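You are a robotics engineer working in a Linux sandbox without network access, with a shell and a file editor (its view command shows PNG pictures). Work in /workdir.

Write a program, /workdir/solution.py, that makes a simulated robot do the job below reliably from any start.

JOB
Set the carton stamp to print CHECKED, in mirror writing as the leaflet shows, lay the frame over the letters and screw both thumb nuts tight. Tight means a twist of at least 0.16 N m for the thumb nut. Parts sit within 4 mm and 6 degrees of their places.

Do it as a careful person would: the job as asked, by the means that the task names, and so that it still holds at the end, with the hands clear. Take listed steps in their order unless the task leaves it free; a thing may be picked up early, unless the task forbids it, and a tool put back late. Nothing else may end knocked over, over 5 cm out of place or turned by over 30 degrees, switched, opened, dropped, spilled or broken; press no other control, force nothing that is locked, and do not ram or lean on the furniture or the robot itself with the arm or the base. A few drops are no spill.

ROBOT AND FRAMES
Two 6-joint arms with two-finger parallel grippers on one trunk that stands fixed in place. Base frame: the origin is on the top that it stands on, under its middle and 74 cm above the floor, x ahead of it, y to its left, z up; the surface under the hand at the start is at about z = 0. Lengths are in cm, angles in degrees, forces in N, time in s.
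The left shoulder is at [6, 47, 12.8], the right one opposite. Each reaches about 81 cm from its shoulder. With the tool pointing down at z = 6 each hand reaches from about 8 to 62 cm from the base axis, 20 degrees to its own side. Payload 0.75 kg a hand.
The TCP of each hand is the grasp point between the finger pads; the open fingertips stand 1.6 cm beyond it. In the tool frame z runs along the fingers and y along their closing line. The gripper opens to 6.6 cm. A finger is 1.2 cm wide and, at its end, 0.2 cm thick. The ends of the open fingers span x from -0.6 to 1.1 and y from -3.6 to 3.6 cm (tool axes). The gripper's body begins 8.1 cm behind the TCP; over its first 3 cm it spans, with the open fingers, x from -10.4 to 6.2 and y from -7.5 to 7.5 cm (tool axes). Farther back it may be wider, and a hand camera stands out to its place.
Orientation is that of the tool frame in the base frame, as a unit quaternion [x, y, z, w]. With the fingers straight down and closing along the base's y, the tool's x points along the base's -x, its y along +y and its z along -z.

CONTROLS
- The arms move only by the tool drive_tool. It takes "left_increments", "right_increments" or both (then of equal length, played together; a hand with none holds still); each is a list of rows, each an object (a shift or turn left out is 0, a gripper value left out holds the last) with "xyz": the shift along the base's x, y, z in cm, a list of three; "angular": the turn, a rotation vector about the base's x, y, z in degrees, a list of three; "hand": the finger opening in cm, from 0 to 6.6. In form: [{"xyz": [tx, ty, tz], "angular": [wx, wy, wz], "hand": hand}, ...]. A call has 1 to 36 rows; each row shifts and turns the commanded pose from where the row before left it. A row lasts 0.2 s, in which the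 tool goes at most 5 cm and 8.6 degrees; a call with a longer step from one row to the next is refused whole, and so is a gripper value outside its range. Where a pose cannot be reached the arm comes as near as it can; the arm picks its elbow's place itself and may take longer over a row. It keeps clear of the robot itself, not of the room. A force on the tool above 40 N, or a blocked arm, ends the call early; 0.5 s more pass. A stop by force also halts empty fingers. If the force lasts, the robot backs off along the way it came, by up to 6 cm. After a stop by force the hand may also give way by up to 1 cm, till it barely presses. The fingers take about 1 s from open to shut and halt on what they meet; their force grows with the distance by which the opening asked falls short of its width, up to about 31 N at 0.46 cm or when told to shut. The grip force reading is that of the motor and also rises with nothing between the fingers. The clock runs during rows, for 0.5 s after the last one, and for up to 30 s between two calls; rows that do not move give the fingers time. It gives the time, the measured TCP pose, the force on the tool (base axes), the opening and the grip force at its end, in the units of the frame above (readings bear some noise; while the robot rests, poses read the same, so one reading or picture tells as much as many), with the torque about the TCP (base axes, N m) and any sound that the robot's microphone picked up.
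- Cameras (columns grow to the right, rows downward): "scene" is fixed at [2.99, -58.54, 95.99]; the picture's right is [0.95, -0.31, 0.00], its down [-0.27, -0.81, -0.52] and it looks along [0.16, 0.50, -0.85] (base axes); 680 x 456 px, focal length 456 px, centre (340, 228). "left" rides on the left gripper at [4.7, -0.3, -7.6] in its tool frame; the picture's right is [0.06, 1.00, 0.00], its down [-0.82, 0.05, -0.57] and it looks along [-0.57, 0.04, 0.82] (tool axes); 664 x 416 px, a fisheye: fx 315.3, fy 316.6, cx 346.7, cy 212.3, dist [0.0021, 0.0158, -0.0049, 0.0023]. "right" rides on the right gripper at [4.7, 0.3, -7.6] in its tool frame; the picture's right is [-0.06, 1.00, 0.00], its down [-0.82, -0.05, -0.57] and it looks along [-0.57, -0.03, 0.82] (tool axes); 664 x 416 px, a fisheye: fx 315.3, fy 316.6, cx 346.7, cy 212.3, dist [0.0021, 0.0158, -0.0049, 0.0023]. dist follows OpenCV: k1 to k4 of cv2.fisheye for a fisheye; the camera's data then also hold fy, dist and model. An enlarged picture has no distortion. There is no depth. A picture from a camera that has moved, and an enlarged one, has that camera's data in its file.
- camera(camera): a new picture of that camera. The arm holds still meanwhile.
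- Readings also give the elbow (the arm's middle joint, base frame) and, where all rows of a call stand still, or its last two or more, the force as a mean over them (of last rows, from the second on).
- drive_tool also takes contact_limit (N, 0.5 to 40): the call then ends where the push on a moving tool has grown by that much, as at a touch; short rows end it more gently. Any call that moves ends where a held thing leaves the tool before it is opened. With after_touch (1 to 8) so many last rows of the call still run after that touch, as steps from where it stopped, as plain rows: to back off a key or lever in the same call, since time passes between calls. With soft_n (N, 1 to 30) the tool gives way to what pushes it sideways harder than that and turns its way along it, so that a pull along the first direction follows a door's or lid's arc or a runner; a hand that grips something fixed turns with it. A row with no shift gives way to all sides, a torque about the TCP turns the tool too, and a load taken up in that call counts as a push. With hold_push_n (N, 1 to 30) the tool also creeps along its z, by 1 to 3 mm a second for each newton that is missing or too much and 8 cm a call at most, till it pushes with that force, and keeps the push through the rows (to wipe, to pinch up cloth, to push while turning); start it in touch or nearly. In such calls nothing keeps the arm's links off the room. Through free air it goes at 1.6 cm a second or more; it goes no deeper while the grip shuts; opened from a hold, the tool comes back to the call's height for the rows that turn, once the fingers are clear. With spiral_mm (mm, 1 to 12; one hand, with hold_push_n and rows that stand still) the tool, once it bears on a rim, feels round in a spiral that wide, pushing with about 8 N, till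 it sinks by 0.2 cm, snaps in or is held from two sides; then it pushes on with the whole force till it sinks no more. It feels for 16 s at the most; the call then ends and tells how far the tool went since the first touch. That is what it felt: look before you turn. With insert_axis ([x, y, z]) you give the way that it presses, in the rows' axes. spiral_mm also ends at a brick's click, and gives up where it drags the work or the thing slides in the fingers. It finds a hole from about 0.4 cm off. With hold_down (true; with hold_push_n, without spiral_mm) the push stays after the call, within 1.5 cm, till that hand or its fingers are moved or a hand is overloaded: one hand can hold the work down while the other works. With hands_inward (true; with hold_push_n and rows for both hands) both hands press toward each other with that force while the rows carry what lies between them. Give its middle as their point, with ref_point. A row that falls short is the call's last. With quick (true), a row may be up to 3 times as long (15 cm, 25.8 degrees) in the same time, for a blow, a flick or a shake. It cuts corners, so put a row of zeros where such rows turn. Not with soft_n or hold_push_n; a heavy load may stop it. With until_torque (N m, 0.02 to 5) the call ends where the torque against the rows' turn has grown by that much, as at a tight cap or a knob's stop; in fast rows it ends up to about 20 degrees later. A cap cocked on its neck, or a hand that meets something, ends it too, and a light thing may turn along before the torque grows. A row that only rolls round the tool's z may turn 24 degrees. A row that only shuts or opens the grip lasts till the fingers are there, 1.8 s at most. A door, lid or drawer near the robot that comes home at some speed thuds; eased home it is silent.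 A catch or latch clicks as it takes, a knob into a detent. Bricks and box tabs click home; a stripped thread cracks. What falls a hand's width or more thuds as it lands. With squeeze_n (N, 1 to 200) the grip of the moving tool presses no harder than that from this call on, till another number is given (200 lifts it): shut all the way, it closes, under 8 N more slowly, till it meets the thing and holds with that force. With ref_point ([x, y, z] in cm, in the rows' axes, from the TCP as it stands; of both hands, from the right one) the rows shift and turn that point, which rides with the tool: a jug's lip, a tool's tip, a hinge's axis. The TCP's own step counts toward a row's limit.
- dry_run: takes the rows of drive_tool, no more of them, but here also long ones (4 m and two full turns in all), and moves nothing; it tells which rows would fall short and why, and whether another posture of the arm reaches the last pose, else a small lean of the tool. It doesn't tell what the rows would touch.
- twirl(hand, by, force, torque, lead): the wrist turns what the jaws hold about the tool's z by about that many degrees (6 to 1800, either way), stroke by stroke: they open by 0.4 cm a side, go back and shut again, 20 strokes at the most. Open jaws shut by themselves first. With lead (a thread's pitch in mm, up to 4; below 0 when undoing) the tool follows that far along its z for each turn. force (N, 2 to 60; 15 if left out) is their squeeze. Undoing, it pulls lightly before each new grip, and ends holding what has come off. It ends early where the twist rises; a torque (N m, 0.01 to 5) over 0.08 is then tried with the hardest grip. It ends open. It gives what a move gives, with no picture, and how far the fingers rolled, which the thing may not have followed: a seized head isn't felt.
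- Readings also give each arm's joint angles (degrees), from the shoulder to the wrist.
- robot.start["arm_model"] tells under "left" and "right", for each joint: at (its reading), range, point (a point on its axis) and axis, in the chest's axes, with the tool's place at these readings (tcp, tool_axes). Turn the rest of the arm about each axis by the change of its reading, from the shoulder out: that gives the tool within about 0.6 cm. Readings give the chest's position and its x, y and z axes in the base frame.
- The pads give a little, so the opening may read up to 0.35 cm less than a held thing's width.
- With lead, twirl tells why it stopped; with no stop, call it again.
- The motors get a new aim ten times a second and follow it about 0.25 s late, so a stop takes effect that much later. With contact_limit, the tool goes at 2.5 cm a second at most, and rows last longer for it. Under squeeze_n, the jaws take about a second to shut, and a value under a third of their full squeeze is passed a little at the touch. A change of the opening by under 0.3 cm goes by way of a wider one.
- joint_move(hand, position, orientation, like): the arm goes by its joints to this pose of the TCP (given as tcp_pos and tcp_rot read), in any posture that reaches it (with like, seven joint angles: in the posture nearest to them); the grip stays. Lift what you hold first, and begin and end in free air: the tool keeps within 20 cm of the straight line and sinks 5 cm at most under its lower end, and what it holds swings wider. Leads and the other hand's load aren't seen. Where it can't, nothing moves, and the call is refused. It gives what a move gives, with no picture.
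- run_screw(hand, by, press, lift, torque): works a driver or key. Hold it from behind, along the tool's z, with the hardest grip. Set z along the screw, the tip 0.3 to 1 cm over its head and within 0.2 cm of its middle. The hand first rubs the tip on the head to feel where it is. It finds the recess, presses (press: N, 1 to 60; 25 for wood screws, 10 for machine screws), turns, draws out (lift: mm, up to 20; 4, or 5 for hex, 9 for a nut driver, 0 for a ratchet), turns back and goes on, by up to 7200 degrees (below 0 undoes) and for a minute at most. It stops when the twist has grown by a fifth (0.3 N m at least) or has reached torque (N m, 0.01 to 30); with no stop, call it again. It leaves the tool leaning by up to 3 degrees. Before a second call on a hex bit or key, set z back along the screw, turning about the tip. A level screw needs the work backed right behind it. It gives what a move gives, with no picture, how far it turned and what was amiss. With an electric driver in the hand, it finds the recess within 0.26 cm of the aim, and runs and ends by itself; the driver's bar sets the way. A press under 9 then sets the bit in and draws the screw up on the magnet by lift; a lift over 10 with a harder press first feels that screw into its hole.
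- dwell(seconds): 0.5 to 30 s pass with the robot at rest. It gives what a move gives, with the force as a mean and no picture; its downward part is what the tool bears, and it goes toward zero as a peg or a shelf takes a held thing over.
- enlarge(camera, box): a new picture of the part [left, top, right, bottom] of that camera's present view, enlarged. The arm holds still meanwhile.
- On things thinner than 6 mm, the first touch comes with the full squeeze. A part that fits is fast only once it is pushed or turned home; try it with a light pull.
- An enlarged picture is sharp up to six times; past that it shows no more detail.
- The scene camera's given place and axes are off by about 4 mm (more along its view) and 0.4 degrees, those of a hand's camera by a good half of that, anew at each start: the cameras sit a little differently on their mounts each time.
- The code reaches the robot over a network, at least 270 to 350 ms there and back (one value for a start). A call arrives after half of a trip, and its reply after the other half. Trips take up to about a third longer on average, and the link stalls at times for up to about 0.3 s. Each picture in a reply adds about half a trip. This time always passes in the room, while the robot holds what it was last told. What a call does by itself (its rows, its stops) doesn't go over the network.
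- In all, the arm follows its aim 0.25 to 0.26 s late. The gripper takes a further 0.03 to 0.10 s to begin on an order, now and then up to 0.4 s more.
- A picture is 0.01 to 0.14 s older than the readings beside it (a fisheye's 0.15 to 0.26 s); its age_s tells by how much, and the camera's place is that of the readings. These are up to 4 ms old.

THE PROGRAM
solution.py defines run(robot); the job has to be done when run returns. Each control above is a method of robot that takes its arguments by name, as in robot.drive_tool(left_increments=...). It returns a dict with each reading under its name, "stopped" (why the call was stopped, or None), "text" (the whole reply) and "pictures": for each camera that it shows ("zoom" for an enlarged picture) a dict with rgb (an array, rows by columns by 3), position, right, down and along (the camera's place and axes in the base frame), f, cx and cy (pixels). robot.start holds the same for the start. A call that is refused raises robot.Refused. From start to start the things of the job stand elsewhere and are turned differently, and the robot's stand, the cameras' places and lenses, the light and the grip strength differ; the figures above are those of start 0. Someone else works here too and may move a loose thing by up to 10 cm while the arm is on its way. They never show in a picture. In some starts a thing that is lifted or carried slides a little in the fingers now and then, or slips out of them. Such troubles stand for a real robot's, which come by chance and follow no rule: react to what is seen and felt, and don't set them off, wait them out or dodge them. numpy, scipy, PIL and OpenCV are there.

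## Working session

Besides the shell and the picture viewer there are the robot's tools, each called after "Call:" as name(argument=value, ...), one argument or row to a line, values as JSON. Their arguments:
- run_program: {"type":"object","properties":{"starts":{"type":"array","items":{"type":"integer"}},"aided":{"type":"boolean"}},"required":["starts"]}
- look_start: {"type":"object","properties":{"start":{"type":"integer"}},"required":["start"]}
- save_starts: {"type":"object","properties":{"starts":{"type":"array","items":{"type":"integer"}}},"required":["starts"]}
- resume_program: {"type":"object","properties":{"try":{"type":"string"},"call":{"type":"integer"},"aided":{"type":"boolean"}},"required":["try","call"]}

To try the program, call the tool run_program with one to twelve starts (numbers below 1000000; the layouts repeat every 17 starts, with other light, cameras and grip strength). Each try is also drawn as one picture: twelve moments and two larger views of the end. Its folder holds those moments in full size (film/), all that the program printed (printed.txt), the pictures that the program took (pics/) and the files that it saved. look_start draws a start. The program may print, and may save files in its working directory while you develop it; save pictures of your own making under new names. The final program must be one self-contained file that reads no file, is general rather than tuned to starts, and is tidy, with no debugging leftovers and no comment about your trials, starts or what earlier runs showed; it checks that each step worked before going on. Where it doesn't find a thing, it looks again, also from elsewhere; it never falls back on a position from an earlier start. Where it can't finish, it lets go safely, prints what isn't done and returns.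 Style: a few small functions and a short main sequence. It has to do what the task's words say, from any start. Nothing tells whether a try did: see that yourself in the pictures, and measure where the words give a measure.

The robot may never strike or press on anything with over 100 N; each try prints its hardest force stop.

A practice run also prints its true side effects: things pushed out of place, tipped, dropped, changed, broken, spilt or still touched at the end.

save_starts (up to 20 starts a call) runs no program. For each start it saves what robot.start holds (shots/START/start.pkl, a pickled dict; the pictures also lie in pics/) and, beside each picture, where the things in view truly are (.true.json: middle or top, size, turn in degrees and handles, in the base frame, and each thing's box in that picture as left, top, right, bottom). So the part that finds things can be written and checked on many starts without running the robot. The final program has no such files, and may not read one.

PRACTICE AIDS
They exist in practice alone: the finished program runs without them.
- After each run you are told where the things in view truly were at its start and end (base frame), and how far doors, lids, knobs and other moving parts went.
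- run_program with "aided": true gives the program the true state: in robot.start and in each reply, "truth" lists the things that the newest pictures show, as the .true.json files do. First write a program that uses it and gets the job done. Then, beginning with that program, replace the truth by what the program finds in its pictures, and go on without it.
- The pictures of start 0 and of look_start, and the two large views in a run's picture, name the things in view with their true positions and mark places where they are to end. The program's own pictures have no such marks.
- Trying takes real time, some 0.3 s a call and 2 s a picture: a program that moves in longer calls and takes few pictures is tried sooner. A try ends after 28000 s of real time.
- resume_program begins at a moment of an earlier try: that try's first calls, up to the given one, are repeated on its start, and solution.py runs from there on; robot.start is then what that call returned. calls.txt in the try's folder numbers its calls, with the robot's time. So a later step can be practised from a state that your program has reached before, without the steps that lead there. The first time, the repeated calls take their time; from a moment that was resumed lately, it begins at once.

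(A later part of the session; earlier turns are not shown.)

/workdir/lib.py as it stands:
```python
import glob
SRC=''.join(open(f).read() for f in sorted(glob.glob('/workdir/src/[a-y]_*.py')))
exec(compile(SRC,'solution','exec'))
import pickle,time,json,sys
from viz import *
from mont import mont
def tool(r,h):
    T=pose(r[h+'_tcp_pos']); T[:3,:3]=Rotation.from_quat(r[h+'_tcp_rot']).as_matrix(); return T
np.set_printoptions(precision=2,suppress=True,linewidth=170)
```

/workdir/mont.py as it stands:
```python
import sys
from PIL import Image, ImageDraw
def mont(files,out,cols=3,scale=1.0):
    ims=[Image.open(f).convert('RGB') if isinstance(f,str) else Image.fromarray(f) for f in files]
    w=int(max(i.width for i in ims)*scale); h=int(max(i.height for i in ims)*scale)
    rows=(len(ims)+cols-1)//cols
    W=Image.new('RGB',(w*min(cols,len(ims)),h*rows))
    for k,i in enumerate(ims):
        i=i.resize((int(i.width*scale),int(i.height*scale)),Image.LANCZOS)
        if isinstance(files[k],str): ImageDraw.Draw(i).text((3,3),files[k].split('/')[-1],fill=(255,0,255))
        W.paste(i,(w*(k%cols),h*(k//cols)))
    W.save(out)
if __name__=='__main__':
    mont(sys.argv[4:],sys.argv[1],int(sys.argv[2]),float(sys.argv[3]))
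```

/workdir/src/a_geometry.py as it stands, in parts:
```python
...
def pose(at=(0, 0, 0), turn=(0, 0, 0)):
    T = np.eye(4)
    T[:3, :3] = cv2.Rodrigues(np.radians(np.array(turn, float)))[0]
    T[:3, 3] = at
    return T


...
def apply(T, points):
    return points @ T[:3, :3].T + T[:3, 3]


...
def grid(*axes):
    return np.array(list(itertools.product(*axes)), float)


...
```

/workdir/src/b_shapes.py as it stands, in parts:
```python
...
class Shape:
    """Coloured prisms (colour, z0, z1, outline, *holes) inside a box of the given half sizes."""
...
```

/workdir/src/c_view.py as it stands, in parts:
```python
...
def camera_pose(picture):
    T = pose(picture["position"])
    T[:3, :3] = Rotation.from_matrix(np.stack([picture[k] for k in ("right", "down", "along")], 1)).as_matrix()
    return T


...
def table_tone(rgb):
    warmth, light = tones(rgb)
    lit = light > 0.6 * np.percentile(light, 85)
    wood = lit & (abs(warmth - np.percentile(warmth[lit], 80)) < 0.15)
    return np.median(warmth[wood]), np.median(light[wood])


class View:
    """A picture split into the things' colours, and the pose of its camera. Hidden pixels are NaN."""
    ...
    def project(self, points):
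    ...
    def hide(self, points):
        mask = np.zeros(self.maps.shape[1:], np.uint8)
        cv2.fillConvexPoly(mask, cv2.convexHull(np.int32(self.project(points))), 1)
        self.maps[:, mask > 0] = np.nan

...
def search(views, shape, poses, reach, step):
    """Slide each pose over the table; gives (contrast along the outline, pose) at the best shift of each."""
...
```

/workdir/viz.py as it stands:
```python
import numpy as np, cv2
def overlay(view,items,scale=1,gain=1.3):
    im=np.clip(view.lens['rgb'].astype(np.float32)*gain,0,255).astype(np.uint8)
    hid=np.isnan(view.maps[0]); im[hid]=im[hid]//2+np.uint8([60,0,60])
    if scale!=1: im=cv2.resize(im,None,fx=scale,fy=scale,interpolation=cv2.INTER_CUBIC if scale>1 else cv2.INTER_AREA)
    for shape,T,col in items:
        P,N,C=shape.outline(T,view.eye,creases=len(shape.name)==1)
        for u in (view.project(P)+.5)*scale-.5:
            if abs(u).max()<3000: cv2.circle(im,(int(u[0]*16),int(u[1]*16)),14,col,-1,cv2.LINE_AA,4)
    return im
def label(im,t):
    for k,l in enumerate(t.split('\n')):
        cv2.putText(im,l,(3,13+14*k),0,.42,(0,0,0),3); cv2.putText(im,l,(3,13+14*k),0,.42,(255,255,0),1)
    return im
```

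View /workdir/v/a.png

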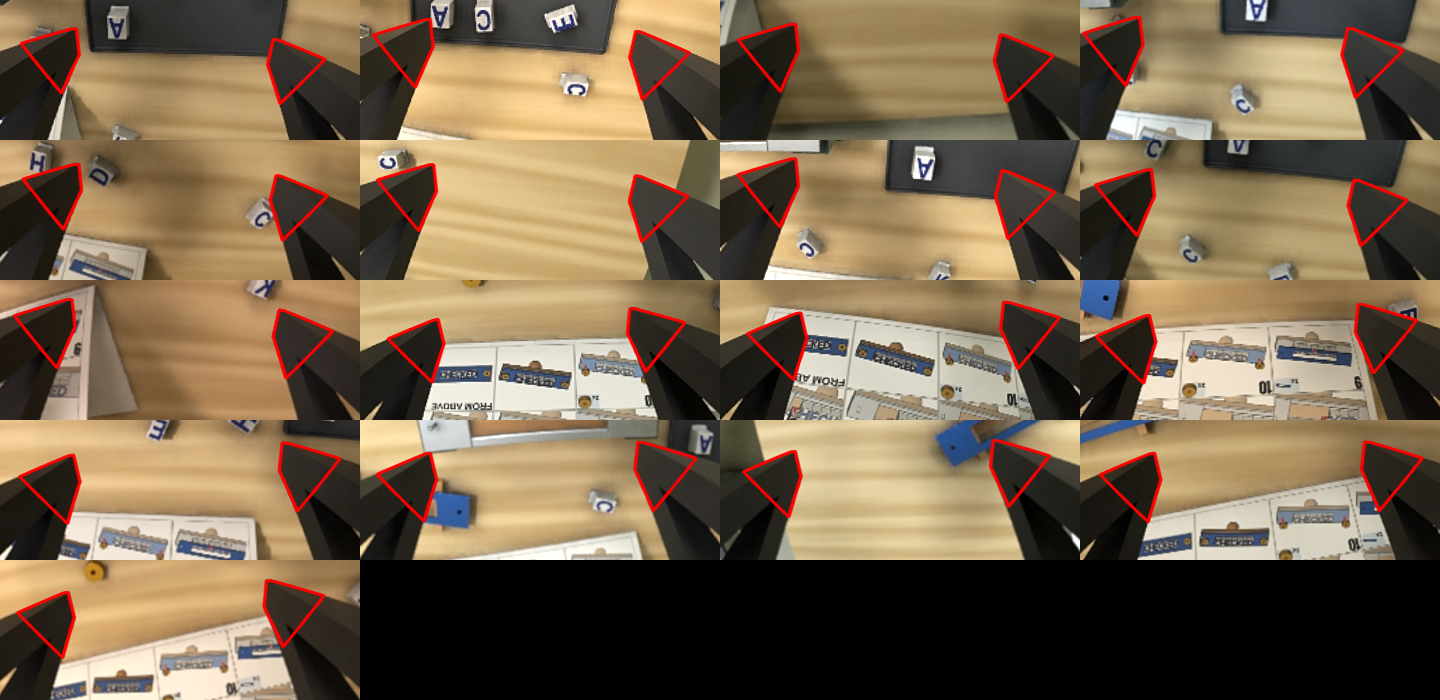

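```bash
cd /workdir && cat > t7.py <<'E'
from lib import *
F=np.array([(x,y,z) for z,xs,ys in ((1.7,(-.35,.9),(-.05,.35)),(-4.5,(-3.2,2.2),(.1,2.8)),(-7.2,(-3.2,3),(.1,4.5))) for x in xs for y in ys])
F=np.concatenate([F+(G-F)*t for G in (np.roll(F,4,0),np.roll(F,1,0),np.roll(F,2,0)) for t in (0,.25,.5,.75)])
tip=np.array([(0.75,3.3),(0.75,3.5),(0.17,5.48),(-1.9,4.2),(-0.22,3.3)])
S=Shape('tips',(2,6,.1),.05,(DARK,-.02,.02,tip),(DARK,-.02,.02,tip*[1,-1]))
out=[]
for s,h in ((0,'left'),(4,'right')):
    st=pickle.load(open(f'shots/{s}/start.pkl','rb')); p=st['pictures'][h]
    v=View(p,inv(tool(st,h))@camera_pose(p),table_tone(p['rgb'])); T0=pose((0,0,1.6))
    T=fit(v,S,search([v],S,[T0],.5,.1)[0][1],T0,np.diag(np.square([.3]*6)),.3)[0]
    v.camera=T0@inv(T)@v.camera
    for sg in (1,-1): v.hide((F+[0,3.3,0])*[1,sg,1])
    out.append(overlay(v,[],1,2))
def wire(im,v,c,h,T=np.eye(4),col=(255,0,0)):
    C=grid(*[(-a,a) for a in h])
    for a,b in itertools.combinations(C,2):
        if (a!=b).sum()==1: cv2.polylines(im,[np.int32(v.project(apply(T,np.linspace(a,b,6)+c))*16)],False,col,1,cv2.LINE_AA,4)
st,L=pickle.load(open('runs/006_start2/log.pkl','rb')); p=L[9][3]['pictures']['zoom']; v=View(p,camera_pose(p),(.5,120)); im=overlay(v,[],1,1.5); T=pose((30,-10,0),(0,0,-90))
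wire(im,v,(0,0,.3),(12.5,4.3,.3),T); wire(im,v,(0,0,4.15),(12,3.5,4.15),T,(255,255,0)); out.append(im)
for s in (0,3,5,8,11):
    st=pickle.load(open(f'shots/{s}/start.pkl','rb')); p=st['pictures']['scene']; v=View(p,camera_pose(p),(.5,120)); im=overlay(v,[],1,1.5)
    wire(im,v,(0,0,1.5),(4.5,4.5,1.5)); wire(im,v,(0,0,20),(2.3,2.3,20),col=(255,255,0)); out.append(label(im,str(p['position'])))
mont(out,'v/a.png',2,1)
E
python3 t7.py
```

```text
(no output)
```

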